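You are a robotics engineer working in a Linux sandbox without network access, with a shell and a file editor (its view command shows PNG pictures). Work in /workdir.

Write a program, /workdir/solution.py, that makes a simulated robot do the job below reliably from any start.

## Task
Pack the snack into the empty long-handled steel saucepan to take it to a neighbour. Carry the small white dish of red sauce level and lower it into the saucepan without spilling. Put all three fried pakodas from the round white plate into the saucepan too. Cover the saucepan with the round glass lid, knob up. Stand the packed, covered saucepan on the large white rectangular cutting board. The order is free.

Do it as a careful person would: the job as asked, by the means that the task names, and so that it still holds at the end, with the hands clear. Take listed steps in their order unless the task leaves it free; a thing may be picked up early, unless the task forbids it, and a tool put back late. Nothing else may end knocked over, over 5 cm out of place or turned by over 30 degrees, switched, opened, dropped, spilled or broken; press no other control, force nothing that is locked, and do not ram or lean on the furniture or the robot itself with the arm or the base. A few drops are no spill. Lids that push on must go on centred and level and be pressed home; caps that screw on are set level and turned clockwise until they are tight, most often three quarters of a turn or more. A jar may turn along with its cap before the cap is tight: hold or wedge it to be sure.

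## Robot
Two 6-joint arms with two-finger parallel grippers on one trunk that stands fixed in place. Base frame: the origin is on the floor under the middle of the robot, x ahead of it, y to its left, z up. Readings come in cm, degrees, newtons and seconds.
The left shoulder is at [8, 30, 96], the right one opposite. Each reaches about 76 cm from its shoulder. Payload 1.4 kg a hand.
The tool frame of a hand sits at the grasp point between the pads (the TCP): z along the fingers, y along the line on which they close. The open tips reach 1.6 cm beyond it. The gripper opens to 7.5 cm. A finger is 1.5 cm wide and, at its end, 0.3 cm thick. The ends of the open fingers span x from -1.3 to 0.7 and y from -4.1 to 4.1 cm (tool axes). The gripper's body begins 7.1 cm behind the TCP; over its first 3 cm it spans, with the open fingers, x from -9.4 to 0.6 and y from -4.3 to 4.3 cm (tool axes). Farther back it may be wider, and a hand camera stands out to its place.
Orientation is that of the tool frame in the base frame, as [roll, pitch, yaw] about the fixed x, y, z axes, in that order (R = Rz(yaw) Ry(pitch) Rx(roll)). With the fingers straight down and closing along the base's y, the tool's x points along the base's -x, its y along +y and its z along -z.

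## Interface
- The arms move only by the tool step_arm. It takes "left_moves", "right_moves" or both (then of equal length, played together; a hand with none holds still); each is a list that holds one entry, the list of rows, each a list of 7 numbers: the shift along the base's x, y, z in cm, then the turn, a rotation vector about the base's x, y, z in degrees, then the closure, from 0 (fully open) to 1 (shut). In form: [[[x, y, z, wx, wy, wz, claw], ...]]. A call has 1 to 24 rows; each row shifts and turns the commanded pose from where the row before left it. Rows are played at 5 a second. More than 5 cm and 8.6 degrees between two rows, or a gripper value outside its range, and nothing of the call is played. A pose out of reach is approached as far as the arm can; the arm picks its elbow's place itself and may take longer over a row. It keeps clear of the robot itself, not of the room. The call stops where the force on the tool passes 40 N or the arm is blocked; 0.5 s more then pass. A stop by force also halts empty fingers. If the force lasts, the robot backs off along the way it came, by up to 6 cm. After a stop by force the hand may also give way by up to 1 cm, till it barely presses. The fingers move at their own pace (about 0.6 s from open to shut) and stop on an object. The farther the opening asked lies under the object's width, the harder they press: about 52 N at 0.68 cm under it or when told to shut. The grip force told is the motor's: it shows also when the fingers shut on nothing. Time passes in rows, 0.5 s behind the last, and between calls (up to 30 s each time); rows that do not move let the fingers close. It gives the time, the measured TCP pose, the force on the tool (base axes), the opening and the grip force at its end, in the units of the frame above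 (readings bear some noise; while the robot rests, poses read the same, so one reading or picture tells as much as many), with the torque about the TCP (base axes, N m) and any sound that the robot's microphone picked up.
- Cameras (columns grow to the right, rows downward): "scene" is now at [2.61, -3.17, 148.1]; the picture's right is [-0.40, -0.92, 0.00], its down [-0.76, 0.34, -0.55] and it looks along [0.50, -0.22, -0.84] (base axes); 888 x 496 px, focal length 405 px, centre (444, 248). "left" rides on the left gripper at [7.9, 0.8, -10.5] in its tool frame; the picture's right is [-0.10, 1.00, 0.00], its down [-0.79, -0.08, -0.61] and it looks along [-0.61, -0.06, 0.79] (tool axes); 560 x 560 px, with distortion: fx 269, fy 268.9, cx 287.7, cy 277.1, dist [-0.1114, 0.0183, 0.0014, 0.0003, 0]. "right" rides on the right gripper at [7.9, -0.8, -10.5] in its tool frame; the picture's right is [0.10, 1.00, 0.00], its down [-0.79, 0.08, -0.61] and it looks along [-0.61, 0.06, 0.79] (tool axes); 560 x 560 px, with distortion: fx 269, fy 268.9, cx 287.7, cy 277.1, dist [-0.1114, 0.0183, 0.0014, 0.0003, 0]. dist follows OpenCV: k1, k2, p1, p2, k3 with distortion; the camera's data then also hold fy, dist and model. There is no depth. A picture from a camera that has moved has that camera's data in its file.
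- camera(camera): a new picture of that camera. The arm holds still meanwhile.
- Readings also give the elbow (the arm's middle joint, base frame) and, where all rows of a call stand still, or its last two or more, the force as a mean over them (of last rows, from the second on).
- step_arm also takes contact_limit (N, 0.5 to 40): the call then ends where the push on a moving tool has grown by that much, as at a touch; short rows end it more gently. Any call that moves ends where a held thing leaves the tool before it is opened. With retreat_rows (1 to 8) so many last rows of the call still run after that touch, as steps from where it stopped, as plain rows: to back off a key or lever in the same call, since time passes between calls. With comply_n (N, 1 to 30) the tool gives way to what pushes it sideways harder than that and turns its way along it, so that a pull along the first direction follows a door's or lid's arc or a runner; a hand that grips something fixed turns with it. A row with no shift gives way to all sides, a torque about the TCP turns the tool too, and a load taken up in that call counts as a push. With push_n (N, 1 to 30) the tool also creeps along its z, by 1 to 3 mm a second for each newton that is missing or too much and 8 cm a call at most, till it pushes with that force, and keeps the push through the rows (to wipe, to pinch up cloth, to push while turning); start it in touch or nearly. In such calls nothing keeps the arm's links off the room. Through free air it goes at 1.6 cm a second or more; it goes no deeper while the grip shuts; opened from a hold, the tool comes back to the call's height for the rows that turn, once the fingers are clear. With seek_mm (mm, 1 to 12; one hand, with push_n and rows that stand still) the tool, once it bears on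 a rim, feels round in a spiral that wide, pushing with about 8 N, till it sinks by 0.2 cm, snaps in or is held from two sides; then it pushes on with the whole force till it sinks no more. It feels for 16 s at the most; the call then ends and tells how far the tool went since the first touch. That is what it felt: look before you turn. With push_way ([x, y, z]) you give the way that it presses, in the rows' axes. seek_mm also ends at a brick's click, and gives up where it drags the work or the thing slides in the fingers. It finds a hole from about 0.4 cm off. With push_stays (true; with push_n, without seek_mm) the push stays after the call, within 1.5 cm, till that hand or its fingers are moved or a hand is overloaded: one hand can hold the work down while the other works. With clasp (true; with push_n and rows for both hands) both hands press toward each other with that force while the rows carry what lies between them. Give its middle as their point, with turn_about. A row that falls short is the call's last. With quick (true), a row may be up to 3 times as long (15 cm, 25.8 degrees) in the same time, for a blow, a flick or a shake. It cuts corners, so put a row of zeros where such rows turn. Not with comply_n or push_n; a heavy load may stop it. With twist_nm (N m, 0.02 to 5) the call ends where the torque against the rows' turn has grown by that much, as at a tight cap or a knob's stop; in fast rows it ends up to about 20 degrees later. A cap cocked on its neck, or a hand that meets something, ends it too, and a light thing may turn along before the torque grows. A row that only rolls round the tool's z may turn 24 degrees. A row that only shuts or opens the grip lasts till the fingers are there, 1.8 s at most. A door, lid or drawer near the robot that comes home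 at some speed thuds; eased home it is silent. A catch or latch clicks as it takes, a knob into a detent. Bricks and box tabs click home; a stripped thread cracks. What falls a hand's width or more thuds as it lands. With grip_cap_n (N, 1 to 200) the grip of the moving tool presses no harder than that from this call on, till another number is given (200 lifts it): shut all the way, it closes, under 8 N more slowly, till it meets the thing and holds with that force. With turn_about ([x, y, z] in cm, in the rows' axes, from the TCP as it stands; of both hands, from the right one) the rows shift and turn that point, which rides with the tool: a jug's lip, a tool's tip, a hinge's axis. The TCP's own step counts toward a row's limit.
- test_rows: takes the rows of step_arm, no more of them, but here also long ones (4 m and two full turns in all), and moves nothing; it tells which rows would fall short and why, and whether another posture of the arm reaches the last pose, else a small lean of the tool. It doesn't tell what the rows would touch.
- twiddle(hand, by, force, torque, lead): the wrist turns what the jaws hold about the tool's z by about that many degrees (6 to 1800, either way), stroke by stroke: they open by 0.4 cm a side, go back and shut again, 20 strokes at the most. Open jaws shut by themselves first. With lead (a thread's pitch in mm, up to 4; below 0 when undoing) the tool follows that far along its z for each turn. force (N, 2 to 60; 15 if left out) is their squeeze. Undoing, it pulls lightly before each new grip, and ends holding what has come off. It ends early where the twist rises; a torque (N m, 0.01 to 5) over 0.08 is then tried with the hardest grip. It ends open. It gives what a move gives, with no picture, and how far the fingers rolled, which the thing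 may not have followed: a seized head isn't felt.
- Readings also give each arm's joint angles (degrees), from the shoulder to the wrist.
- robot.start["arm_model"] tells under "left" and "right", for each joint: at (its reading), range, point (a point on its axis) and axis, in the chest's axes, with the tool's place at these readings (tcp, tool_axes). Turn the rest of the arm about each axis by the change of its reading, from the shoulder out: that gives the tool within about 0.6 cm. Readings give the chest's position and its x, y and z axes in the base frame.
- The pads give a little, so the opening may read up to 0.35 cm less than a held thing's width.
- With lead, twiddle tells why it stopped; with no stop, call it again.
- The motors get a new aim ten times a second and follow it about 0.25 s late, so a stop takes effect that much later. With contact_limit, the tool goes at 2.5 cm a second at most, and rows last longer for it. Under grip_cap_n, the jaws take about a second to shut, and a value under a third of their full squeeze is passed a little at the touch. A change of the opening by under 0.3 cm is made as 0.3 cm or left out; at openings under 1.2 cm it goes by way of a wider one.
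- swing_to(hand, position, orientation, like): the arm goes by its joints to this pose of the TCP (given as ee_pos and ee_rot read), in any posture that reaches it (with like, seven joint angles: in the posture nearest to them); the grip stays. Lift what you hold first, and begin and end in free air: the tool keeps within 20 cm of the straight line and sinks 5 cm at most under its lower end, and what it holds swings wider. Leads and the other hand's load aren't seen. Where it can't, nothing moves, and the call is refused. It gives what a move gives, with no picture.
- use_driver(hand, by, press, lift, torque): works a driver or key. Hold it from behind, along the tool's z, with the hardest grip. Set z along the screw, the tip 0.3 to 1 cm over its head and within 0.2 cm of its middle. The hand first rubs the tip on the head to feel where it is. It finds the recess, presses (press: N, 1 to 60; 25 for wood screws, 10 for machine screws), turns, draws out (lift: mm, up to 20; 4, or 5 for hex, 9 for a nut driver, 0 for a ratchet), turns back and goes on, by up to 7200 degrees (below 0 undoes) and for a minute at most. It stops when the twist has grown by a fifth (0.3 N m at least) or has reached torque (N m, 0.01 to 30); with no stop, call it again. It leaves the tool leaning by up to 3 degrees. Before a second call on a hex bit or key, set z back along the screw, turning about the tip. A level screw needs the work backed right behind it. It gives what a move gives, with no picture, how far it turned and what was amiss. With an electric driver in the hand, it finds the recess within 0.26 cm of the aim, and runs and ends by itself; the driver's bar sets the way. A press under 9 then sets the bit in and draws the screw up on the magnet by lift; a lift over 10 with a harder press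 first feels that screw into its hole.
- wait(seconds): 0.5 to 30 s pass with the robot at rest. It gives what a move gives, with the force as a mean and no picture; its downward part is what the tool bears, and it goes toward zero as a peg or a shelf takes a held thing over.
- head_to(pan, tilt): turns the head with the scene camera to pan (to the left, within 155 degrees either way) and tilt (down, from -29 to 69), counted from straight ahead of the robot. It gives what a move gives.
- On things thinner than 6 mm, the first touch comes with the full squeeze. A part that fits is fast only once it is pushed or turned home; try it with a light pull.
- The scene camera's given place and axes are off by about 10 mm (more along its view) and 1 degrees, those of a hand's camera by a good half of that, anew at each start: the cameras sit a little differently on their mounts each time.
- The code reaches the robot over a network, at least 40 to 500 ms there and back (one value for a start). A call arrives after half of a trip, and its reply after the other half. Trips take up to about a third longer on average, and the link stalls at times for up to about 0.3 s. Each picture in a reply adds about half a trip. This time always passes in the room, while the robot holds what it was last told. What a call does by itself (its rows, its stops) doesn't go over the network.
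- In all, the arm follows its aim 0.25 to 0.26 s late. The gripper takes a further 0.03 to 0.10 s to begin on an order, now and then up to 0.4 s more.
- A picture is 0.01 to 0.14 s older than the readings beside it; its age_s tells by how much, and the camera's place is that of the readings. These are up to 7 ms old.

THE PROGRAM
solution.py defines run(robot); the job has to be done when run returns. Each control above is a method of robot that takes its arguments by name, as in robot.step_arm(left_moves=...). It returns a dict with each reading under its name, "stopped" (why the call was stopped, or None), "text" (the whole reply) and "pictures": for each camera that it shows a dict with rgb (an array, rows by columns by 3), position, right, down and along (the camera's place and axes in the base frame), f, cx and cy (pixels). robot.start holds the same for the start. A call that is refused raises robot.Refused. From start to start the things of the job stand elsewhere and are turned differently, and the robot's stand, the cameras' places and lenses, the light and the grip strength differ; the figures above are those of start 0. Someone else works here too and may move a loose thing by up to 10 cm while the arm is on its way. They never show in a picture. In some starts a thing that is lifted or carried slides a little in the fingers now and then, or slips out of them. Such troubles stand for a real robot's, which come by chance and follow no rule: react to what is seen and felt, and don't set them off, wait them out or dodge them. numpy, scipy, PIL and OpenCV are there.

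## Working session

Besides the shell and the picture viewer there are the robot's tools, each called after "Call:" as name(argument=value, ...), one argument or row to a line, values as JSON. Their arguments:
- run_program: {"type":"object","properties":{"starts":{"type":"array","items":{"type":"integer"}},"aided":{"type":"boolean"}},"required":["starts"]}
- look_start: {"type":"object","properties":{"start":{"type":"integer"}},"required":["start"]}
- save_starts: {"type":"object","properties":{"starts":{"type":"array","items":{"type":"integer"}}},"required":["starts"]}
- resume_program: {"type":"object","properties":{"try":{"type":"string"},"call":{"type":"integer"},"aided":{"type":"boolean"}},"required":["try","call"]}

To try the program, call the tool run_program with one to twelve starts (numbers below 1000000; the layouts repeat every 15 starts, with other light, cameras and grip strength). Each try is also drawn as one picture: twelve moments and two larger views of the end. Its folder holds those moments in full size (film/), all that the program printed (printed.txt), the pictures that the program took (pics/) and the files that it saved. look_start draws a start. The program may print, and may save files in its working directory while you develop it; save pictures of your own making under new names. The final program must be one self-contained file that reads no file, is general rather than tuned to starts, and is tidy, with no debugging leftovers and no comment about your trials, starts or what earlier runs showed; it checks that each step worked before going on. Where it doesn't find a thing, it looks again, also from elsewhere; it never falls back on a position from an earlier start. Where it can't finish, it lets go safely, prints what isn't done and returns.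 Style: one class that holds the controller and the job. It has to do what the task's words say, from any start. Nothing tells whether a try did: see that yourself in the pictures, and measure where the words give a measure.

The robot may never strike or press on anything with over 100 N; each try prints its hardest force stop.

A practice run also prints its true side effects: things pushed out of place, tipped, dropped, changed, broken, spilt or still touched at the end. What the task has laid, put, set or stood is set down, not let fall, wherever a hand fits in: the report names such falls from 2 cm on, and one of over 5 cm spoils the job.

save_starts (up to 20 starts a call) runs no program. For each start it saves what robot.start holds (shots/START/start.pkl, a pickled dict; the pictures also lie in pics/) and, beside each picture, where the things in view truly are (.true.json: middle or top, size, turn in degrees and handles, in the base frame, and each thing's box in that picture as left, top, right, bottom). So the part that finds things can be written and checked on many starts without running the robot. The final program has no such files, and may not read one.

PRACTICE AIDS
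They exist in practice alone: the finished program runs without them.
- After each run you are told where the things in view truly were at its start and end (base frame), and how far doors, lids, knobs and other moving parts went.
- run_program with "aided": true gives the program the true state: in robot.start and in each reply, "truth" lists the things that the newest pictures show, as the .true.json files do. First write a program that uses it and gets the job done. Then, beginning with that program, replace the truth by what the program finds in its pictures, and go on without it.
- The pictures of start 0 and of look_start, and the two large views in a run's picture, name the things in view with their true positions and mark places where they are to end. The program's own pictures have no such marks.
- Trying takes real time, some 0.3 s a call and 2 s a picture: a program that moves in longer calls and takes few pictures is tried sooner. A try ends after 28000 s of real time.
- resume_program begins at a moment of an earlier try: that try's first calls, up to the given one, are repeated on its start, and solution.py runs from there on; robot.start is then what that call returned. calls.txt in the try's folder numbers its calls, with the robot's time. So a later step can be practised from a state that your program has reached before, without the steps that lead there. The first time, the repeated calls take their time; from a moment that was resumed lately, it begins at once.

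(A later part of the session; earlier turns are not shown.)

```bash
cd /workdir; sed -n 620,1200p solution.py
```

```text
class SnackPacker:
    """The controller of both arms and the job that they do."""

    def __init__(self, robot):
        self.robot = robot
        self.reading = robot.start
        chest = np.array(robot.start["chest position"], float)
        self.arm = {hand: read_arm(robot.start["arm_model"][hand], chest) for hand in HANDS}
        self.claw = dict.fromkeys(HANDS, 0.0)
        self.mount = {}
        self.base = dict.fromkeys(RIMS, 0.0)
        self.tilt = dict.fromkeys(GRIPS, np.zeros(3))
        self.handle, self.narrow = 0.0, 0j
        self.loose, self.packed, self.lookalikes = [], [], None
        self.delivered = self.relaid = 0
        self.held = self.head = None
        self.way_out = dict.fromkeys(HANDS, ())
        self.state = np.zeros(STATE_SIZE)
        self.state[STATE["counter"]] = COUNTER_HEIGHT
        self.cov = np.eye(STATE_SIZE)
        self.forget("scene", [0.8, 0.8, 1.5, DEG, DEG, DEG])
        self.forget("counter", 0.5)
        for name in RIMS:
            self.forget(name, 30.0)
        for hand in HANDS:
            arm = self.arm[hand]
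            working = inverse(arm, arm.points[1] + [46, 0, 0], leaning(0, 25 * DEG), arm.at)[0]
            shift = forward(arm, working)[2][:3] / 0.5
            self.cov[np.ix_(STATE[hand], STATE[hand])] = np.linalg.inv(np.eye(6) / (3.5 * DEG) ** 2 + shift.T @ shift)

    # ------------------------------------------------------------------------ estimates

    def forget(self, name, spread):
        """Make a part of the state as uncertain as given, and independent of the rest."""
        index = STATE[name]
        self.cov[index, :] = self.cov[:, index] = 0
        self.cov[index, index] = np.square(spread)

    def known(self, name):
        return bool(self.cov[STATE[name][0], STATE[name][0]] < 10 ** 2)

    @property
    def counter(self):
        return self.state[STATE["counter"]][0]

    def rim(self, name, state=None):
        """The middle of a thing's rim."""
        state = self.state if state is None else state
        return np.r_[state[STATE[name][:2]], state[STATE["counter"]] + self.base[name] + RIMS[name][1]]

    @property
    def pan_floor(self):
        return self.counter + self.base["pan"] + PAN_FLOOR

    @property
    def covered(self):
        return self.base["lid"] > LID_ON_PAN - 1

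    @property
    def pan_on_board(self):
        return self.on_board(self.rim("pan")) > PAN_INSIDE - 1

    def lid_seat(self):
        return self.resting("lid", self.rim("pan"), self.base["pan"] + LID_ON_PAN)[0]

    def as_it_lies(self, name, positions, rots):
        """Tool poses meant for a level thing, tipped along with it."""
        tipped, middle = turn(self.tilt[name]), self.place_of(name)
        return middle + (positions - middle) @ tipped.T, tipped @ rots

    def place_of(self, name):
        """The middle of a thing's rim, or of the pakoda whose turn it is."""
        return self.loose[0] if name == "pakoda" else self.rim(name)

    def board_axes(self):
        """The directions of the board's depth, away from the robot, and of its width."""
        yaw = self.state[STATE["board"]][2]
        return heading(yaw), heading(yaw + np.pi / 2)

    def on_board(self, points):
        """How far points lie inside the board's edges."""
        return (BOARD_SIZE / 2 - np.abs((points - self.rim("board")) @ np.array(self.board_axes()).T)).min(axis=-1)

    def in_pan(self, point):
        return bool(flat(point - self.rim("pan")) < PAN_INSIDE - 1)

    def support(self, name, place):
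        """The height over the counter of what bears a thing at a place."""
        if name == "lid" and flat(place - self.rim("pan")) < 5:
            return self.base["pan"] + LID_ON_PAN
        if name in ("dish", "pakoda") and self.in_pan(place):
            return self.base["pan"] + PAN_FLOOR
        if name in ("dish", "pakoda") and flat(place - self.rim("plate")) < RIMS["plate"][0]:
            return self.base["plate"] + PLATE_FLOOR
        return RIMS["board"][1] if name != "board" and self.known("board") and self.on_board(place) > 0 else 0.0

    def pakoda_level(self, place):
        """The middle of a pakoda that lies at a place."""
        return at_height(place, self.counter + self.support("pakoda", place) + PAKODA_MIDDLE)

    def note_move(self, name, was, place, angle=0.0):
        """Bring the estimates up to date with the move of a thing and of what lies in it or on it."""
        def borne(point):
            return name in ("pan", "plate") and flat(point - was) < RIMS[name][0] - 1

        def along(point):
            return carried(point, np.eye(3), was, place, angle)[0]

        if name == "pakoda":
            self.loose.pop(0)
            (self.packed if self.in_pan(place) else self.loose).append(self.pakoda_level(place))
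            return
        self.state[STATE[name][:2]] = place[:2]
        self.base[name], self.tilt[name] = self.support(name, place), np.zeros(3)
        for other in ("dish", "lid"):
            if borne(self.rim(other)) and self.base[other] > 0:
                self.note_move(other, self.rim(other), along(self.rim(other)))
                self.forget(other, 0.6)
        for places in (self.loose, self.packed):
            places[:] = [self.pakoda_level(along(point)) if borne(point) else point for point in places]
        if name == "pan":
            self.handle = wrap(self.handle + angle)

    def joints(self, hand):
        return np.array(self.reading[hand + "_joint angles"])[JOINTS] * DEG

    def read_pose(self, hand):
        return (np.array(self.reading[hand + "_ee_pos"], float),
                Rotation.from_euler("xyz", self.reading[hand + "_ee_rot"], degrees=True).as_matrix())

    def exact_joints(self, hand):
        """The joint readings, refined by the finer reading of the tool's pose."""
        return inverse(self.arm[hand], *self.read_pose(hand), self.joints(hand))[0]

    def pose(self, hand):
        """The tool's true pose as far as it is known."""
        return forward(self.arm[hand], self.exact_joints(hand) + self.state[STATE[hand]])[:2]

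    def in_reach(self, points):
        """Whether points lie in the arms' reach and not among the things behind the board's middle."""
        behind = ((points - self.rim("board")) @ self.board_axes()[0] > 2) & (self.on_board(points) < -1)
        near = np.min([flat(points - arm.points[1]) for arm in self.arm.values()], axis=0) < 78
        return near & ~(behind & self.known("board"))

    def gap(self, hand):
        return self.reading[hand + "_finger_gap"]

    # ------------------------------------------------------------------------ seeing

    def picture(self, camera):
        view = read_picture(self.robot.camera(camera=camera)["pictures"][camera])
        view.camera, view.given = camera, (view.position, view.axes)
        if camera in self.mount:
            view.joints = self.exact_joints(camera)
            view.hidden = self.gripper_mask(camera)
        if camera in self.mount or camera == "scene":
            self.forget("play", PLAY)
            self.state[STATE["play"]] = 0
            view.position, view.axes = self.camera_pose(view, self.state)
        hidden = np.zeros(view.grey.shape, np.uint8)
        for shape in self.own_shapes(camera):
            points = (shape - view.position) @ view.axes.T
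            if points[:, 2].max() > 0.5:
                pixels = np.clip(to_pixels(view, points[points[:, 2] > 0.5]), -3000, 3000).astype(np.int32)
                cv2.fillConvexPoly(hidden, cv2.convexHull(pixels), 1)
        view.hidden = view.hidden | (cv2.dilate(hidden, np.ones((7, 7))) > 0)
        return view

    def own_shapes(self, camera):
        """Clouds of points round what the robot itself puts in a camera's way."""
        shapes = [placed(self.held.points, *self.pose(self.held.hand))] if self.held else []
        ball = np.vstack([circle(1, 8) @ np.roll(np.eye(3), k, axis=0) for k in range(3)])
        for hand in self.mount if camera == "scene" else ():
            tcp, tool, _, joints = forward(self.arm[hand], self.exact_joints(hand) + self.state[STATE[hand]])
            body, lens = tcp + tool @ [-3, 0, -8], tcp + tool @ self.mount[hand].position
            links = [(joints[1], joints[2], 6), (joints[2], joints[3], 5), (joints[3], body, 5),
                     (body, tcp + tool @ [-1, 0, -2], 4), (tcp - 12 * tool[:, 2], lens, 1.8)]
            shapes += [np.vstack([start + radius * ball, end + radius * ball]) for start, end, radius in links]
        return shapes

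    def camera_pose(self, view, state):
        error = state[STATE[view.camera]]
        if view.camera == "scene":
            position, axes = view.given
            return position + error[:3] @ axes, turn(error[3:]) @ axes
        tcp, tool = forward(self.arm[view.camera], view.joints + error)[:2]
        play, mount = state[STATE["play"]], self.mount[view.camera]
        tool = turn(play[3:]) @ tool
        return tcp + play[:3] + tool @ mount.position, mount.axes @ tool.T

    def gripper_mask(self, hand):
        """The pixels that the hand's own gripper hides at its present opening."""
        masks = self.mount[hand].masks
        nearest = min(masks, key=lambda gap: abs(gap - self.gap(hand)))
        width = 5 + 2 * int(12 * abs(nearest - self.gap(hand)))
        return cv2.dilate(masks[nearest], np.ones((5, width))) > 0

    def calibrate_mount(self, hand):
        """Fit the hand camera's mount to a picture of the open fingers; tell whether it fits well."""
        view = self.picture(hand)
        tcp, tool = self.read_pose(hand)
        position, axes = view.given
        mount = fit_mount(view, SIDE[hand], self.gap(hand), (position - tcp) @ tool, axes @ tool)
        mount.masks = {self.gap(hand): gripper_outline(view)[0]}
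        mount.view = view
        view.hidden = cv2.dilate(mount.masks[self.gap(hand)], np.ones((15, 15))) > 0
        self.mount[hand] = mount
        return mount.good

    def candidates(self, view, name, near, within):
        """Values of a thing's state at which its outline shows in a picture, the best first."""
        middle, cell = at_height(near, self.rim(name)[2]), 0.5 if name == "board" else 0.25
        if name == "board":
            shapes = [(silhouette(name, np.zeros(3), yaw), [yaw]) for yaw in degrees(-85, 90, 5)]
        else:
            middle -= SAUCE_DEPTH * UP * (name == "dish")
            radius = SAUCE_RADIUS - 0.2 if name == "dish" else RIMS[name][0]
            shapes = [(circle(radius * scale, 144), []) for scale in (0.92, 0.96, 1.0, 1.04, 1.08)]
        plan = plan_view(view, name, middle, within + flat(shapes[-1][0]).max() + 2, cell)
        responses = outline_responses(plan, [outline for outline, _ in shapes])
        possible = (flat(plan.points - middle) < within) & (self.in_reach(plan.points) | (name == "board"))
        best = peaks(responses.max(axis=0) * possible, int(2 / plan.cell), 0.08)[:40]
        return [np.r_[plan.points[cell][:2], shapes[responses[:, cell[0], cell[1]].argmax()][1]]
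                for cell in best if looks_like(view, name, plan.points[cell])]

    def outline(self, view, name, state):
        """A thing's outline in a camera's axes, if the state is as given."""
        position, axes = self.camera_pose(view, state)
        eye = position - self.rim(name, state)
        return (silhouette(name, eye, *state[STATE[name][2:]]) - eye) @ axes.T

    def fit_thing(self, view, name, guess, mean, cov, spans=None):
        spans = spans or ((6, 4, 3, 2) if view.camera == "scene" else (12, 8, 5, 3, 3))
        free = np.r_[STATE[view.camera], STATE["counter"], STATE[name], STATE["play"][:6 * (view.camera in HANDS)]]
        return fit_outline(view, name, lambda state: self.outline(view, name, state), guess, mean, cov, free, spans)

    def fit_in_place(self, view, name, guess=None, spans=None):
        """Fit a thing's outline, taking it to be where it was."""
        index, cov = STATE[name][:2], self.cov.copy()
        cov[index, index] += 0.1 ** 2
        return self.fit_thing(view, name, self.state if guess is None else guess, self.state, cov, spans)

    def search(self, view, name, near, within):
        """The best fit of a thing's outline anywhere near a place in a picture, or None."""
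        index = STATE[name]
        loose = self.cov.copy()
        loose[index, :] = loose[:, index] = 0
        loose[index, index] = 100.0

        def fit_from(place):
            guess = self.state.copy()
            guess[index] = place
            return self.fit_thing(view, name, guess, guess, loose)

        def good(fit):
            position, axes = self.camera_pose(view, fit.state)
            fitted = SimpleNamespace(**{**vars(view), "position": position, "axes": axes})
            return fit.support > 0.4 and fit.match > 0.58 and looks_like(fitted, name, self.rim(name, fit.state))

        fits = [fit_from(place) for place in self.candidates(view, name, near, within)[:4]]
        best = max(fits, key=lambda fit: fit.support, default=None)
        if best and best.match < 0.8:
            fits += [fit_from(best.state[index] + np.pad(nudge[:2], (0, len(index) - 2))) for nudge in circle(0.8, 5)]
        return max(filter(good, fits), key=lambda fit: fit.support, default=None)

    def sight(self, view, name, near=None, within=13.0):
        """Find a thing in a picture and update all estimates with it. At the place where the
        thing was, a part of its outline will do; elsewhere most of it has to show.

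        Gives the middle of its rim as it lies relative to that camera, or None if it isn't seen.
        """
        index, was = STATE[name], self.rim(name)
        fit, moved = self.fit_in_place(view, name), False
        if not self.known(name) or fit.match < 0.8 or fit.support < 0.5:
            other = self.search(view, name, was if near is None else near, within)
            if other and not (self.known(name) and other.support < fit.support + 0.1 and fit.match > 0.6):
                jump = other.state[index] - self.state[index]
                spread = (other.cov + self.cov)[np.ix_(index, index)]
                moved = flat(jump) > 3 or jump @ np.linalg.solve(spread, jump) > 3.5 * len(index)
                fit = other if moved else self.fit_in_place(view, name, other.state, (3, 3))
            elif not self.known(name) or fit.support < 0.11 or fit.match < max(0.45, 0.9 - 1.5 * fit.support):
                return None
            elif fit.support < 0.33 or fit.match < 0.55:
                return was
        self.state, self.cov = fit.state, fit.cov
        if moved and name == "lid" and self.covered:
            shift, self.state[index] = self.rim(name) - was, was[:2]
            self.note_move("pan", self.rim("pan"), self.rim("pan") + shift)
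        elif moved:
            self.note_move(name, was, self.rim(name))
        view.position, view.axes = self.camera_pose(view, self.state)
        return self.as_felt(view, self.rim(name))

    def as_felt(self, view, point):
< truncated lines 295-320 >
...      """Find the pakodas on the plate and, while some are missing, those that lie astray. What
        looked like a pakoda elsewhere at the very first look is left alone."""
        plate = self.pakoda_level(self.rim("plate"))
        self.loose = self.see_pakodas(view, [], plate, 9.0)
        around = self.see_pakodas(view, [], plate - PLATE_FLOOR * UP, 36.0)
        if self.lookalikes is None:
            self.lookalikes = [place for place in around if flat(place - plate) > RIMS["plate"][0] + 1]
        for place in around:
            if (len(self.loose) + len(self.packed) < PAKODAS and self.in_reach(place)
                    and flat(place - self.rim("pan")) > RIMS["pan"][0]
                    and self.in_view(view, view.position, view.axes, place[None]).all()
                    and all(flat(place - other) > 3 for other in self.lookalikes + self.loose)):
                self.loose.append(self.pakoda_level(place))

    def sight_cover(self, view):
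        """Find how the lid lies on the saucepan. Its tilt tells where the saucepan is beneath it."""
        fit = fit_band(view, "lid", self.lid_seat())
        if fit.support < 0.5:
            return None
        place, (rise, *tilt) = self.as_felt(view, self.lid_seat() + fit.state[:3]), fit.state[2:]
        self.state[STATE["lid"]], self.base["lid"] = place[:2], self.base["pan"] + LID_ON_PAN + max(rise, 0)
        self.tilt["lid"] = np.r_[tilt, 0] * (length(tilt) + max(rise, 0) * 4 * DEG > 3.4 * DEG)
        if self.tilt["lid"].any():
            miss = np.cross(UP, self.tilt["lid"]) * max(MISS_PER_TILT, 1 / length(tilt))
            self.state[STATE["pan"]] = (place - miss)[:2]
        return self.rim("lid")

    def sight_dish(self, view):
        """Find the dish by its sauce or, where that lies askew, by its rim, which also shows how it leans."""
        self.note_move("dish", self.rim("dish"), self.rim("dish"))
        fit = fit_band(view, "dish", self.rim("dish")) if self.fit_in_place(view, "dish").match < 0.8 else None
        if fit is None or fit.support < 0.6:
            return self.sight(view, "dish")
        place, tilt = self.as_felt(view, self.rim("dish") + fit.state[:3]), fit.state[3:]
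        self.state[STATE["dish"]], self.tilt["dish"] = place[:2], np.r_[tilt, 0] * (length(tilt) > 4 * DEG)
        self.base["dish"] += DISH_FOOT * length(self.tilt["dish"])
        return at_height(place, self.rim("dish")[2])

    def find(self, view, name):
        """Where a picture shows a thing, at or near the place where it was; None if it doesn't."""
        if name == "lid" and self.covered and view.camera in HANDS:
            return self.sight_cover(view)
        if name == "dish" and view.camera in HANDS:
            return self.sight_dish(view)
        if name != "pakoda":
            return self.sight(view, name)
        was = self.loose[0]
        found = self.see_pakodas(view, [], was, 3.0)
        if not found:
            return None
        self.loose[0] = min(found, key=lambda place: flat(place - was))
        self.narrow = 0.6 * self.narrow + narrow_side(view, self.loose[0])
        return self.loose[0]

    def sight_all(self, view, first):
        """Find one thing in a picture, then refine the estimates with the others that it shows
        well; gives the place of the first."""
        place = self.find(view, first)
        for name in [name for name in RIMS if name != first and not (self.covered and name in ("pan", "lid"))]:
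            eye = view.position - self.rim(name)
            outline = self.rim(name) + silhouette(name, eye, *self.state[STATE[name][2:]])
            shown = self.in_view(view, view.position, view.axes, outline).mean()
            if length(eye) < min(45, 2 * eye[2]) and shown > 0.75:
                fit = self.fit_in_place(view, name)
                if fit.match > 0.8 and fit.support > 0.5:
                    self.state, self.cov = fit.state, fit.cov
        return place

    # ------------------------------------------------------------------------ planning

    def obstacles(self, *left_out):
        """All that the hands must keep clear of, but for the named parts."""
        def pakodas(places):
            return [upright(place, PAKODA_RADIUS, place[2] + PAKODA_MIDDLE) for place in places]

        pan, plate, lid, board = (self.rim(name) for name in ("pan", "plate", "lid", "board"))
        deep, wide = self.board_axes()
        behind, handle = board + 40 * deep, heading(self.handle)
        things = {
            "counter": [upright(np.zeros(3), 300, self.counter)],
            "robot": [upright(np.array([0, -28, 0]), 12, 150, end=np.array([0, 28, 0]))],
            "clutter": [upright(behind - 90 * wide, 30, self.counter + 8.5, end=behind + 90 * wide)],
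            "board": [upright(board - 15 * wide + part * deep, 5, board[2], end=board + 15 * wide + part * deep)
                      for part in (-8.2, 0, 8.2)],
            "plate": [upright(plate, RIMS["plate"][0], plate[2], hollow=8.0)],
            "dish": [upright(self.rim("dish"), RIMS["dish"][0], self.rim("dish")[2])],
            "lid": [upright(lid, RIMS["lid"][0], lid[2] + 1), upright(lid, 6, lid[2] + 2.4)],
            "knob": [upright(lid, 2, lid[2] + KNOB_OVER_RIM + 0.7)],
            "pan": [upright(pan, RIMS["pan"][0], pan[2], hollow=PAN_INSIDE)],
            "handle": [upright(pan + 10.5 * handle, 1.4, pan[2], end=pan + HANDLE_END * handle)],
            "floors": [upright(plate, 8.0, self.counter + PLATE_FLOOR - 0.5), upright(pan, 8.0, self.pan_floor - 0.5)],
            "pakoda": pakodas(self.loose[:1]), "others": pakodas(self.loose[1:]), "packed": pakodas(self.packed)}
        return [thing for name, parts in things.items() if name not in left_out for thing in parts]

    def parts(self, name):
        """The obstacles that go along when a thing is carried."""
        if name == "pan":
            return ("pan", "handle", "packed") + ("dish",) * self.in_pan(self.rim("dish"))
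        return ("lid", "knob") if name == "lid" else (name,)

    def spare(self, hand, positions, rots):
        return reach_to_spare(self.arm[hand], self.state[STATE[hand]], positions, rots)

    def rate(self, hand, keys, liking, body, obstacles, wanted, least=0.0, overreach=-1.3):
        """Scores of many paths through key poses: the liking for each, less what it lacks in reach
        and in wanted clearance. One that is out of reach, too tight or not among the better ones
        scores -inf."""
        positions = np.stack([np.broadcast_to(position, (len(liking), 3)) for position, _ in keys], 1)
        rots = np.stack([np.broadcast_to(rot, (len(liking), 3, 3)) for _, rot in keys], 1)

        def strain(spare):
            return np.where(spare > overreach, 1.5 * np.maximum(0.8 - spare, 0) ** 2, np.inf)

        scores = liking - strain(self.spare(hand, positions, rots).min(axis=1))
        for count, steps in ((5000, 1), (400, 5)):
            best = np.argsort(-scores)[:min(count, np.isfinite(scores).sum())]
            scores = np.full(len(liking), -np.inf)
            for first in range(0, len(best), 100):
                part = best[first:first + 100]
                poses = between(positions[part], rots[part], steps)
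                room = clearance(placed(body, *poses), obstacles)
                lack = np.maximum(wanted - room, 0) ** 2
                score = liking[part] - 4 * lack.mean(axis=1) - 4 * lack.max(axis=1)
                score -= strain(self.spare(hand, *poses).min(axis=1))
                scores[part] = np.where(room.min(axis=1) > least, score, -np.inf)
        return scores

    def body(self, hand, gap, spacing=2.0):
        points = hand_points(gap, self.mount[hand], spacing)
        return np.vstack([points, self.held.points]) if self.held else points

    def radial(self, hand, point):
        return bearing(point - self.arm[hand].points[0])

    def distance(self, hand, point):
        return flat(point - self.arm[hand].points[1])

    # ------------------------------------------------------------------------ moving

    def play(self, rows, **options):
        """Play each hand's rows together; tell why they were stopped, if they were."""
        count = max(len(part) for part in rows.values())
        rows = {hand: [[*map(float, row), self.claw[hand]] for row in list(part) + [STILL] * (count - len(part))]
                for hand, part in rows.items()}
        for first in range(0, count, CALL_ROWS):
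            moves = {hand + "_moves": [part[first:first + CALL_ROWS]] for hand, part in rows.items()}
            self.reading = self.robot.step_arm(**moves, **options)
            stopped = self.reading["stopped"] or ""
            if self.held:
                self.follow_hold(rows.get(self.held.hand, [])[first:first + CALL_ROWS], stopped)
            if stopped:
                break
        return stopped

    def follow_hold(self, rows, stopped):
        """Keep track of the pose commanded to the loaded hand, and notice if the load is gone.
        A load that only shifts in the fingers stops the arm just as one that falls out. The saucepan
        never counts as gone: jaws that seem shut may still hold its thin rim."""
        held, grip = self.held, GRIPS[self.held.name]
        for row in np.array(rows):
            held.aim = held.aim[0] + row[:3], turn(row[3:6] * DEG) @ held.aim[1]
        if stopped:
            held.aim = self.read_pose(held.hand)
        if held.name == "pan":
            return
        if SHIFTED in stopped and self.gap(held.hand) > grip.widths[0]:
            self.set_gap(held.hand, 0, grip.force)
            held.width = self.gap(held.hand)
        if self.gap(held.hand) < grip.widths[0]:
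            tcp, tool = self.pose(held.hand)
            self.way_out[held.hand] = self.way_out[held.hand] or [(tcp + 3 * UP, tool)]
            self.let_go()
            raise Setback(f"the {held.name} slipped out of the fingers")

    def note_release(self):
        """What was held now lies below where the hand had it."""
        held, self.held = self.held, None
        tcp, tool = self.pose(held.hand)
        place = tcp + tool @ held.middle
        angle = turn_between(held.grasp.rots[0], tool)[2]
        self.note_move(held.name, held.grasp.middle, place, angle)
        if held.name != "pakoda":
            self.forget(held.name, 0.6)

    def aim_for(self, hand, position, rot, load=STILL):
        """The pose to command so that the tool truly is at a pose, bearing a force and a torque."""
        arm = self.arm[hand]
        true_arm = SimpleNamespace(**{**vars(arm), "at": arm.at - self.state[STATE[hand]]})
        seed = np.array([arm.axes[0, 2] * self.radial(hand, position), 0.4, 1.2, 0.8, np.pi / 2, 0.0])
        joints, miss = inverse(true_arm, position, rot, seed)
        if miss > 1.5:
            raise Setback(f"the {hand} hand can't reach {np.round(position).tolist()}")
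        return forward(arm, joints + SOFTNESS * (load @ forward(true_arm, joints)[2]))[:2]

    def rows_through(self, hand, keys, pace):
        """Rows that take the tool straight from pose to pose, easing off at each."""
        poses = [self.read_pose(hand)] + [self.aim_for(hand, *key) for key in keys]
        return [row for ends in zip(poses, poses[1:]) for row in straight_rows(way_between(*ends), pace)] + [STILL]

    def go(self, hand, keys, pace):
        return self.play({hand: self.rows_through(hand, keys, pace)})

    def move(self, hand, position, rot, pace=1.5, within=0.3, tries=8):
        """Move the tool straight to a pose and correct what the soft joints leave over.
        Gives the distance by which it stays short."""
        corrected = 0.0
        for count in range(tries):
            stopped = self.go(hand, [(position, rot)], pace)
            tcp, tool = self.pose(hand)
            miss = max(length(position - tcp), 0.2 * length(turn_between(tool, rot)) / DEG)
            corrected += miss
            if miss < within or (stopped and SHIFTED not in stopped) or (count > 2 and corrected > 3):
                break
        return length(position - tcp)

    def withdraw(self, hand):
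        """Leave a narrow place by the way on which the hand came in."""
        keys, self.way_out[hand] = self.way_out[hand], ()
        if keys:
            self.go(hand, keys, 1.2)

    def route(self, hand, start, end):
        """The poses of a way through free air: up and back, across, then out and down.
        Where the wrist can't turn the short way round, it unwinds halfway."""
        (here, now), (position, rot) = start, end
        level = bool(self.held) and self.held.name != "pakoda"
        rises, backs = [0, 2.5, 5, 8, 11, 14], [0, 3, 7]
        up, back, end_up, end_back, unwind = grid(rises, backs, rises, backs, [0] if level else [0, 1])
        first = here + np.outer(up, UP) - np.outer(back, heading(self.radial(hand, here)))
        last = position + np.outer(end_up, UP) - np.outer(end_back, heading(self.radial(hand, position)))
        middle = (first + last) / 2
        nearer = np.minimum(self.distance(hand, first), self.distance(hand, last))
        bulge = np.maximum(nearer - 3 - self.distance(hand, middle), 0)
        middle += bulge[:, None] * heading(self.radial(hand, middle))
        halfway = np.where(unwind[:, None, None], leaning(self.radial(hand, middle), 20 * DEG),
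                           turn(turn_between(now, rot) / 2) @ now)
        keys = [(here, now), (first, now), (middle, halfway), (last, rot), (position, rot)]
        way = length(first - here) + length(last - first) + length(position - last)
        body = self.body(hand, max(self.gap(hand), 7.5 * (1 - self.claw[hand])))
        obstacles = self.obstacles(*self.parts(self.held.name) if self.held else ())
        ends = np.array([here, position]), np.array([now, rot])
        least = min(*clearance(placed(body, *ends), obstacles), 0.2) - 0.3
        overreach = min(*self.spare(hand, *ends), -1) - 0.3
        corners = np.sign(up + back) + np.sign(end_up + end_back)
        liking = -0.04 * way - 3 * unwind - 0.1 * (up + end_up) * level - 0.1 * corners
        scores = self.rate(hand, keys, liking, body, obstacles, 2.5, least, overreach)
        best = scores.argmax()
        if np.isinf(scores[best]):
            raise Setback(f"the {hand} hand has no free way")
        keys = [(first[best], now)] + [(middle[best], halfway[best])] * bool(unwind[best] or bulge[best])
        return keys + [(last[best], rot), end]

    def travel(self, hand, position, rot, tries=3):
        """Take the tool to a pose through free air."""
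        self.withdraw(hand)
        keys = self.route(hand, self.pose(hand), (position, rot))
        stopped = self.go(hand, keys, GRIPS[self.held.name].pace if self.held else 4.0)
        if tries > 1 and SHIFTED in stopped:
            self.travel(hand, position, rot, tries - 1)
        elif stopped:
            raise Setback(f"the {hand} hand was stopped on its way: {stopped}")
```

```bash
cd /workdir; sed -n 1200,1826p solution.py | cut -c1-130 | head -330
```

```text
    def move_both(self, poses):
        return self.play({hand: self.rows_through(hand, [pose], 4.0) for hand, pose in poses.items()})

    def set_gap(self, hand, gap, force=200):
        """Open or close the jaws to a width, pressing no harder than a force."""
        self.claw[hand] = float(np.clip(1 - gap / 7.5, 0, 1))
        for _ in range(4):
            before = self.gap(hand)
            self.play({hand: [STILL] * 3}, grip_cap_n=force)
            if force > 8 or abs(self.gap(hand) - before) < 0.06:
                break

    def park_pose(self, hand):
        side = SIDE[hand]
        return np.array([20.0, side * 54.0, self.counter + 19]), leaning(side * 55 * DEG, 30 * DEG)

    def park(self, *hands):
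        for hand in hands:
            if length(self.pose(hand)[0] - self.park_pose(hand)[0]) > 5:
                self.travel(hand, *self.park_pose(hand))

    # ------------------------------------------------------------------------ looking round

    def prepare(self):
        """Raise the hands, fit each hand camera's mount against the bright wall, and clear the view."""
        starts = {hand: self.pose(hand)[0] for hand in HANDS}
        self.move_both({hand: (at_height(start, self.counter + 16), leaning(self.radial(hand, start), 25 * DEG))
                        for hand, start in starts.items()})
        waiting = HANDS
        for azimuth, tilt in ((0, 105), (0, 120), (25, 110), (-15, 95)):
            self.move_both({hand: (np.array([40.0, SIDE[hand] * 32.0, self.counter + 32]),
                                   leaning(SIDE[hand] * azimuth * DEG, tilt * DEG)) for hand in waiting})
            waiting = [hand for hand in waiting if not self.calibrate_mount(hand)]
            if not waiting:
                break
        for gap in (4.5, 2.5, 0.4):
            self.claw = dict.fromkeys(HANDS, 1 - gap / 7.5)
            self.play({hand: [STILL] * 3 for hand in HANDS})
            for hand in HANDS:
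                self.mount[hand].masks[self.gap(hand)] = gripper_outline(self.picture(hand))[0]
        self.claw = dict.fromkeys(HANDS, 0.0)
        self.move_both({hand: self.park_pose(hand) for hand in HANDS})

    def survey(self):
        """Find everything with the head camera, turning the head where something doesn't show."""
        missing = ["board", "plate", "pan", "dish", "lid"]
        as_before = 0.15 * self.known("pan") * (np.abs(wrap(degrees(0, 359, 1) - self.handle)) < 25 * DEG)
        for pan, tilt in ((-8, 52), (-20, 47), (10, 56), (-35, 55)):
            if (pan, tilt) != self.head:
                self.head, self.reading = (pan, tilt), self.robot.head_to(pan=pan, tilt=tilt)
            view = self.picture("scene")
            for name in list(missing):
                if self.shut_in(name) or self.sight_anywhere(view, name):
                    missing.remove(name)
                    if name == "pan" and not self.shut_in(name):
                        self.note_handle(view, as_before)
                    if name == "plate":
                        plate_view = view
            if not missing:
                self.see_loose(plate_view)
                return view
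        raise Setback("nowhere in view: " + ", ".join(missing))

    def sight_anywhere(self, view, name):
        """Look for a thing near its last place, then all over the counter, then on the saucepan."""
        if self.known(name) and self.sight(view, name) is not None:
            return True
        last = self.base[name]
        for self.base[name] in (0.0, self.base["pan"] + LID_ON_PAN)[:1 + (name == "lid")]:
            if self.sight(view, name, np.array([52.0, -10.0]), 60) is not None:
                return True
        self.base[name] = last
        return False

    def shut_in(self, name):
        """Whether the saucepan's wall or its lid hides a thing from the head."""
        if name == "dish":
            return self.known(name) and self.in_pan(self.rim(name))
        return name == "pan" and self.covered

    def note_handle(self, view, earlier):
        """Take the handle to point where a picture and earlier scores together say."""
        self.handle = wrap((handle_scores(view, self.rim("pan")) + earlier).argmax() * DEG)

    def look(self, hand, points, rots):
        """Take a picture from where the hand camera sees points best, with the tool turned much
        like one of the given orientations."""
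        mount, middle = self.mount[hand], points.mean(axis=0)
        which, untilt, swing, rise, distance = grid(np.arange(len(rots)), degrees(0, 30, 10), degrees(-20, 20, 20),
                                                    degrees(25, 85, 10), [15, 19, 23, 28, 34])
        rots = turn(untilt[:, None] * heading(bearing(rots[which, :, 2]) + np.pi / 2)) @ rots[which]
        axes = mount.axes @ np.swapaxes(rots, 1, 2)
        eyes = middle + distance[:, None] * (np.outer(np.sin(rise), UP)
                                             - np.cos(rise)[:, None] * heading(bearing(axes[:, 2]) + swing))
        positions = eyes - rots @ mount.position
        liking = (12 * self.in_view(mount.view, eyes, axes, points).mean(axis=1) - 0.06 * distance - 1.5 * untilt
                  + 2.5 * np.minimum(rise, 55 * DEG) - 0.3 * length(turn_between(self.pose(hand)[1], rots)))
        scores = self.rate(hand, [(positions, rots)], liking, self.body(hand, 7.5), self.obstacles(), 3.0, 1.0)
        if np.isinf(scores.max()):
            raise Setback(f"the {hand} hand has no place to look from")
        self.travel(hand, positions[scores.argmax()], rots[scores.argmax()])
        return self.picture(hand)

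    def look_at(self, hand, name, rot=None, roll=0.0):
        """Find a thing with a hand camera, from other sides too if need be; gives the picture."""
        for swing in (0, 25 * DEG, -25 * DEG):
            middle = self.place_of(name)
            facing = leaning(self.radial(hand, middle) + swing, 40 * DEG, roll) if rot is None or swing else rot
            view = self.look(hand, middle + circle(3.0 if name == "pakoda" else RIMS[name][0] + 1.5, 16), facing[None])
            place = self.sight_all(view, name)
            if place is not None and name == "pan" and flat(place - middle) > 3.5:
                break
            if place is not None:
                return view
        raise Setback(f"the {name} isn't where it was")

    def calibrate(self):
        """Learn the offsets of each arm's joints from views of the same things in unlike postures."""
        scores = 0
        for hand, nearest in (("left", "plate"), ("right", "lid")):
            for name, roll in ((nearest, -60), (nearest, 60), ("pan", 0)):
                view = self.look_at(hand, name, roll=SIDE[hand] * roll * DEG)
                scores = scores + handle_scores(view, self.rim("pan"))
            self.park(hand)
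        self.note_handle(self.survey(), scores)

    def look_into_pan(self, hand):
        """Find the saucepan and the pakodas in it."""
        floor = at_height(self.rim("pan"), self.pan_floor + PAKODA_MIDDLE)
        points = np.vstack([floor + circle(6.0, 20), floor + circle(3.0, 8), self.rim("pan") + circle(9.5, 10)])
        view = self.look(hand, points, leaning(self.radial(hand, floor), 30 * DEG, degrees(-100, 100, 25)))
        if self.sight(view, "pan") is None or flat(self.rim("pan") - floor) > 2.5:
            raise Setback("the saucepan isn't where it was")
        self.packed = self.see_pakodas(view, self.packed, self.pakoda_level(self.rim("pan")), 6.8)
        return view

    def check_place(self, hand, name):
        """Where a thing is now, by the hand camera or else by the head; None if neither shows it.
        At the lid's knob the hand camera sits too low to tell. The head is the coarser one, so
        only a clear move counts."""
        was = self.place_of(name)
        if "lid" not in (name, self.held and self.held.name):
            place = self.find(self.picture(hand), name)
            if place is not None or name == "pakoda":
                return place
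        before = self.state.copy(), self.cov.copy(), dict(self.base), dict(self.tilt)
        place = self.find(self.picture("scene"), name)
        if place is not None and flat(place - was) < (3.0 if self.covered and name == "lid" else 1.5):
            (self.state, self.cov, self.base, self.tilt), place = before, was
        return place

    # ------------------------------------------------------------------------ taking and setting down

    def grasps(self, hand, name):
        """The best grasp of each kind that a hand has of a thing."""
        middle = self.place_of(name)
        radial, swings = self.radial(hand, middle), degrees(-50, 50, 10)
        kinds = len(swings)
        if name == "pakoda":
            tilt, roll, swing = grid(degrees(4, 34, 6), degrees(-100, 100, 20), swings)
            rots = leaning(radial + swing, tilt, roll)
            rise = fingertip_rise(hand_points(GRIPS[name].gap, self.mount[hand], 2.0), rots, 0.1)
            positions = middle - rots @ PAKODA_IN_HAND + np.outer(rise, UP)
            across = np.cos(2 * bearing(rots[:, :, 1]) - np.angle(self.narrow))
            liking = 2 * across - np.abs(tilt - 8 * DEG) - 2 * np.abs(rots[:, 2, 1]) - 2 * rise
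        elif name == "lid":
            tilt, swing = grid(degrees(46, 64, 3), swings)
            rots = leaning(radial + swing, tilt)
            positions, liking = middle + KNOB_OVER_RIM * UP - 0.4 * rots[:, :, 2], -np.abs(tilt - 50 * DEG)
        else:
            tilts, liked = (degrees(23, 56, 3), 26 * DEG) if name == "dish" else (degrees(45, 65, 5), 50 * DEG)
            side, tilt, swing = grid([1, -1], tilts, swings)
            positions, rots = pinch_pose(name, middle, radial + swing, side, tilt)
            liking, kinds = -3 * np.abs(tilt - liked), kinds if name == "dish" else 1
        grip = GRIPS[name]
        places, poses = self.as_it_lies(name, positions, rots)
        obstacles = self.obstacles("knob" if name == "lid" else name)
        scores = self.rate(hand, [(places + grip.height * UP, poses), (places, poses)], liking - 0.4 * np.abs(swing),
                           hand_points(grip.gap, self.mount[hand], 1.2), obstacles,
                           0.9 if name == "pakoda" else 1.8).reshape(-1, kinds)
        best = (scores.argmax(axis=1) + kinds * np.arange(len(scores)))[np.isfinite(scores.max(axis=1))]
        if not len(best):
            raise Setback(f"the {hand} hand can't get at the {name}")
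        return SimpleNamespace(middle=middle, positions=positions[best], rots=rots[best], scores=scores.ravel()[best])

    def plan_carry(self, hand, name, spots, liking, support, entry=None, grasps=None):
        """The best way to take a thing and set it down level at one of the spots, or None.

        The liking is given for each spot, or for each spot and each of the turns in TURNS.
        """
        grasps = grasps or (self.held.grasp if self.held else self.grasps(hand, name))
        shapes = np.array([thing_points(name, self.handle + angle) for angle in TURNS])
        others = self.obstacles("counter", "floors", *support, *self.parts(name))
        room = clearance(spots[:, None, None] + shapes, others)
        cramped = 2 * np.maximum(GRIPS[name].room - room, 0) ** 2
        liking = np.where(room > 0.1, liking - cramped - 0.1 * np.abs(TURNS), -np.inf)
        spot, angle = np.nonzero(np.isfinite(liking))
        grasp, pair = grid(np.arange(len(grasps.scores)), np.arange(len(spot)))
        spot, angle = spot[pair], angle[pair]
        if not len(spot):
            return None
        positions, rots = carried(grasps.positions[grasp], grasps.rots[grasp], grasps.middle, spots[spot], TURNS[angle])
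        keys, tight = [positions + GRIPS[name].hover * UP, positions], name == "dish" and "pan" in support
        if entry is not None:
            keys.insert(0, positions + entry - spots[spot])
        scores = self.rate(hand, [(key, rots) for key in keys], grasps.scores[grasp] + liking[spot, angle],
                           hand_points(GRIPS[name].parting, self.mount[hand], 0.8 if tight else 2.0),
                           self.obstacles(*self.parts(name)), 0.9 if tight else 1.8)
        best = scores.argmax()
        if np.isinf(scores[best]):
            return None
        return SimpleNamespace(score=scores[best], middle=grasps.middle, position=grasps.positions[grasp[best]],
                               rot=grasps.rots[grasp[best]], spot=spots[spot[best]],
                               keys=[(key[best], rots[best]) for key in keys])

    def grasp(self, hand, name, planner):
        """Look at a thing and grasp it as the planner says."""
        grip = GRIPS[name]
        self.park(*set(HANDS) - {hand})
        self.claw[hand] = 1 - grip.gap / 7.5
        for attempt in range(4):
            was = self.place_of(name)
            self.look_at(hand, name, needed(planner(), name).rot)
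            plan = needed(planner(), name)
            position, rot = self.as_it_lies(name, plan.position, plan.rot)
            above = position + grip.height * UP, rot
            self.travel(hand, *above)
            self.move(hand, *above, within=0.45)
            place = self.check_place(hand, name)
            if place is None and attempt and flat(plan.middle - was) < 1:
                place = plan.middle
            if place is not None and flat(place - plan.middle) < 1.5:
                break
        else:
            raise Setback(f"the {name} doesn't stay where it is")
        position = position + place - plan.middle
        self.way_out[hand] = [above]
        if self.move(hand, position, rot, pace=0.9, within=0.25, tries=3 if name == "pakoda" else 8) > 0.9:
            raise Setback(f"the hand met something on its way to the {name}")
        over = self.pose(hand)[0][2] - position[2]
        if name == "pakoda" and over > 0.2:
            # Fingertips that press on the floor would stall under so light a squeeze.
            self.play({hand: [np.r_[1.6 * over * UP, 0, 0, 0], STILL]})
        middle, aim = (place - at_height(position, self.pose(hand)[0][2])) @ rot, self.read_pose(hand)
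        self.set_gap(hand, 0, grip.force)
        if not grip.widths[0] < self.gap(hand) < grip.widths[1]:
            self.set_gap(hand, grip.gap)
            raise Setback(f"the fingers missed the {name}")
        grasp = SimpleNamespace(middle=place, positions=(place - plan.rot @ middle)[None], rots=plan.rot[None],
                                scores=np.zeros(1))
        self.held = SimpleNamespace(hand=hand, name=name, width=self.gap(hand), middle=middle, grasp=grasp, aim=aim,
                                    points=middle + thing_points(name, self.handle) @ plan.rot)

    def take(self, hand, name, planner):
        """Grasp a thing and lift it. A pakoda that feels wide is grasped anew, across its other side."""
        self.grasp(hand, name, planner)
        if name == "pakoda" and self.gap(hand) > PAKODA_NARROW:
            self.narrow = -2 * np.exp(2j * bearing(self.held.grasp.rots[0][:, 1]))
            self.held = None
            self.set_gap(hand, GRIPS[name].gap)
            self.grasp(hand, name, planner)
        self.lift()

    def lift(self):
        """Raise what is held clear of its support."""
        hand, name, grip = self.held.hand, self.held.name, GRIPS[self.held.name]
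        position, rot = self.over_start()
        self.way_out[hand] = ()
        self.move(hand, position, rot, pace=0.8, within=grip.within + 0.4)
        if position[2] - self.pose(hand)[0][2] > 0.6 * grip.hover:
            raise Setback(f"the {name} doesn't come up")

    def set_down(self, planner, target):
        """Carry what is held to where the planner says, lower it, let go and rise."""
        hand, name = self.held.hand, self.held.name
        grip, steady = GRIPS[name], False
        for _ in range(4):
            plan = needed(planner(), name)
            self.travel(hand, *plan.keys[0])
            self.move(hand, *plan.keys[0], pace=1.0, within=grip.within)
            was = self.rim(target or name)
            place = self.check_place(hand, target) if target else was
            if place is None and steady:
                place = was
            if place is None:
                self.travel(hand, *self.over_start())
                if self.sight(self.picture("scene"), target) is None:
                    raise Setback(f"the {target} isn't where it was")
                steady = flat(self.rim(target) - was) < 1
            elif flat(place - was) < 1.5:
                break
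        else:
            raise Setback(f"the {target} doesn't stay where it is")
        keys = [(position + place - was, rot) for position, rot in plan.keys]
        for count, key in enumerate(keys[1:]):
            self.way_out[hand] = keys[count::-1]
            short = self.move(hand, *key, pace=1.0) if name == "pakoda" or key is not keys[-1] else self.land(*key)
            if short > grip.slide:
                raise Setback(f"the {name} met something on its way down")
        self.let_go()
        self.withdraw(hand)

    def shift_pan(self, planner, target=None):
        """Grasp the saucepan, carry it to where the planner says and let go. The arm bears it only by
        trailing its command by far, and a call that ends like that counts as blocked. So the command
        leads by just the sag, and one slow call takes the saucepan from support to support."""
        def load(rot):
            spin = turn_between(start[1], rot)[2]
            lever = rot @ self.held.middle + HANDLE_TORQUE / weight * heading(self.handle + spin)
            return weight * np.r_[UP, np.cross(lever, UP)]

        hand = "right"
        self.grasp(hand, "pan", planner)
        if target and self.sight(self.picture("scene"), target) is None:
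            raise Setback(f"the {target} isn't where it was")
        weight = WEIGHTS["pan"] + WEIGHTS["dish"] * self.in_pan(self.rim("dish")) + WEIGHTS["pakoda"] * len(self.packed)
        start, (above, end) = self.pose(hand), needed(planner(), "pan").keys
        keys = [start, self.over_start(), *self.route(hand, self.over_start(), above), end]
        positions, rots = between(*(np.array(part)[None] for part in zip(*keys)), 5)
        aims = [self.aim_for(hand, position, rot, load(rot)) for position, rot in zip(positions[0], rots[0])]
        stopped = self.play({hand: even_rows([self.held.aim, *aims, self.aim_for(hand, *end)])}, contact_limit=40)
        if stopped:
            raise Setback(f"the saucepan was stopped on its way: {stopped}")
        if self.ease(*end) > GRIPS["pan"].slide:
            raise Setback("the saucepan met something on its way down")
        self.let_go()
        self.withdraw(hand)

    def over_start(self):
```

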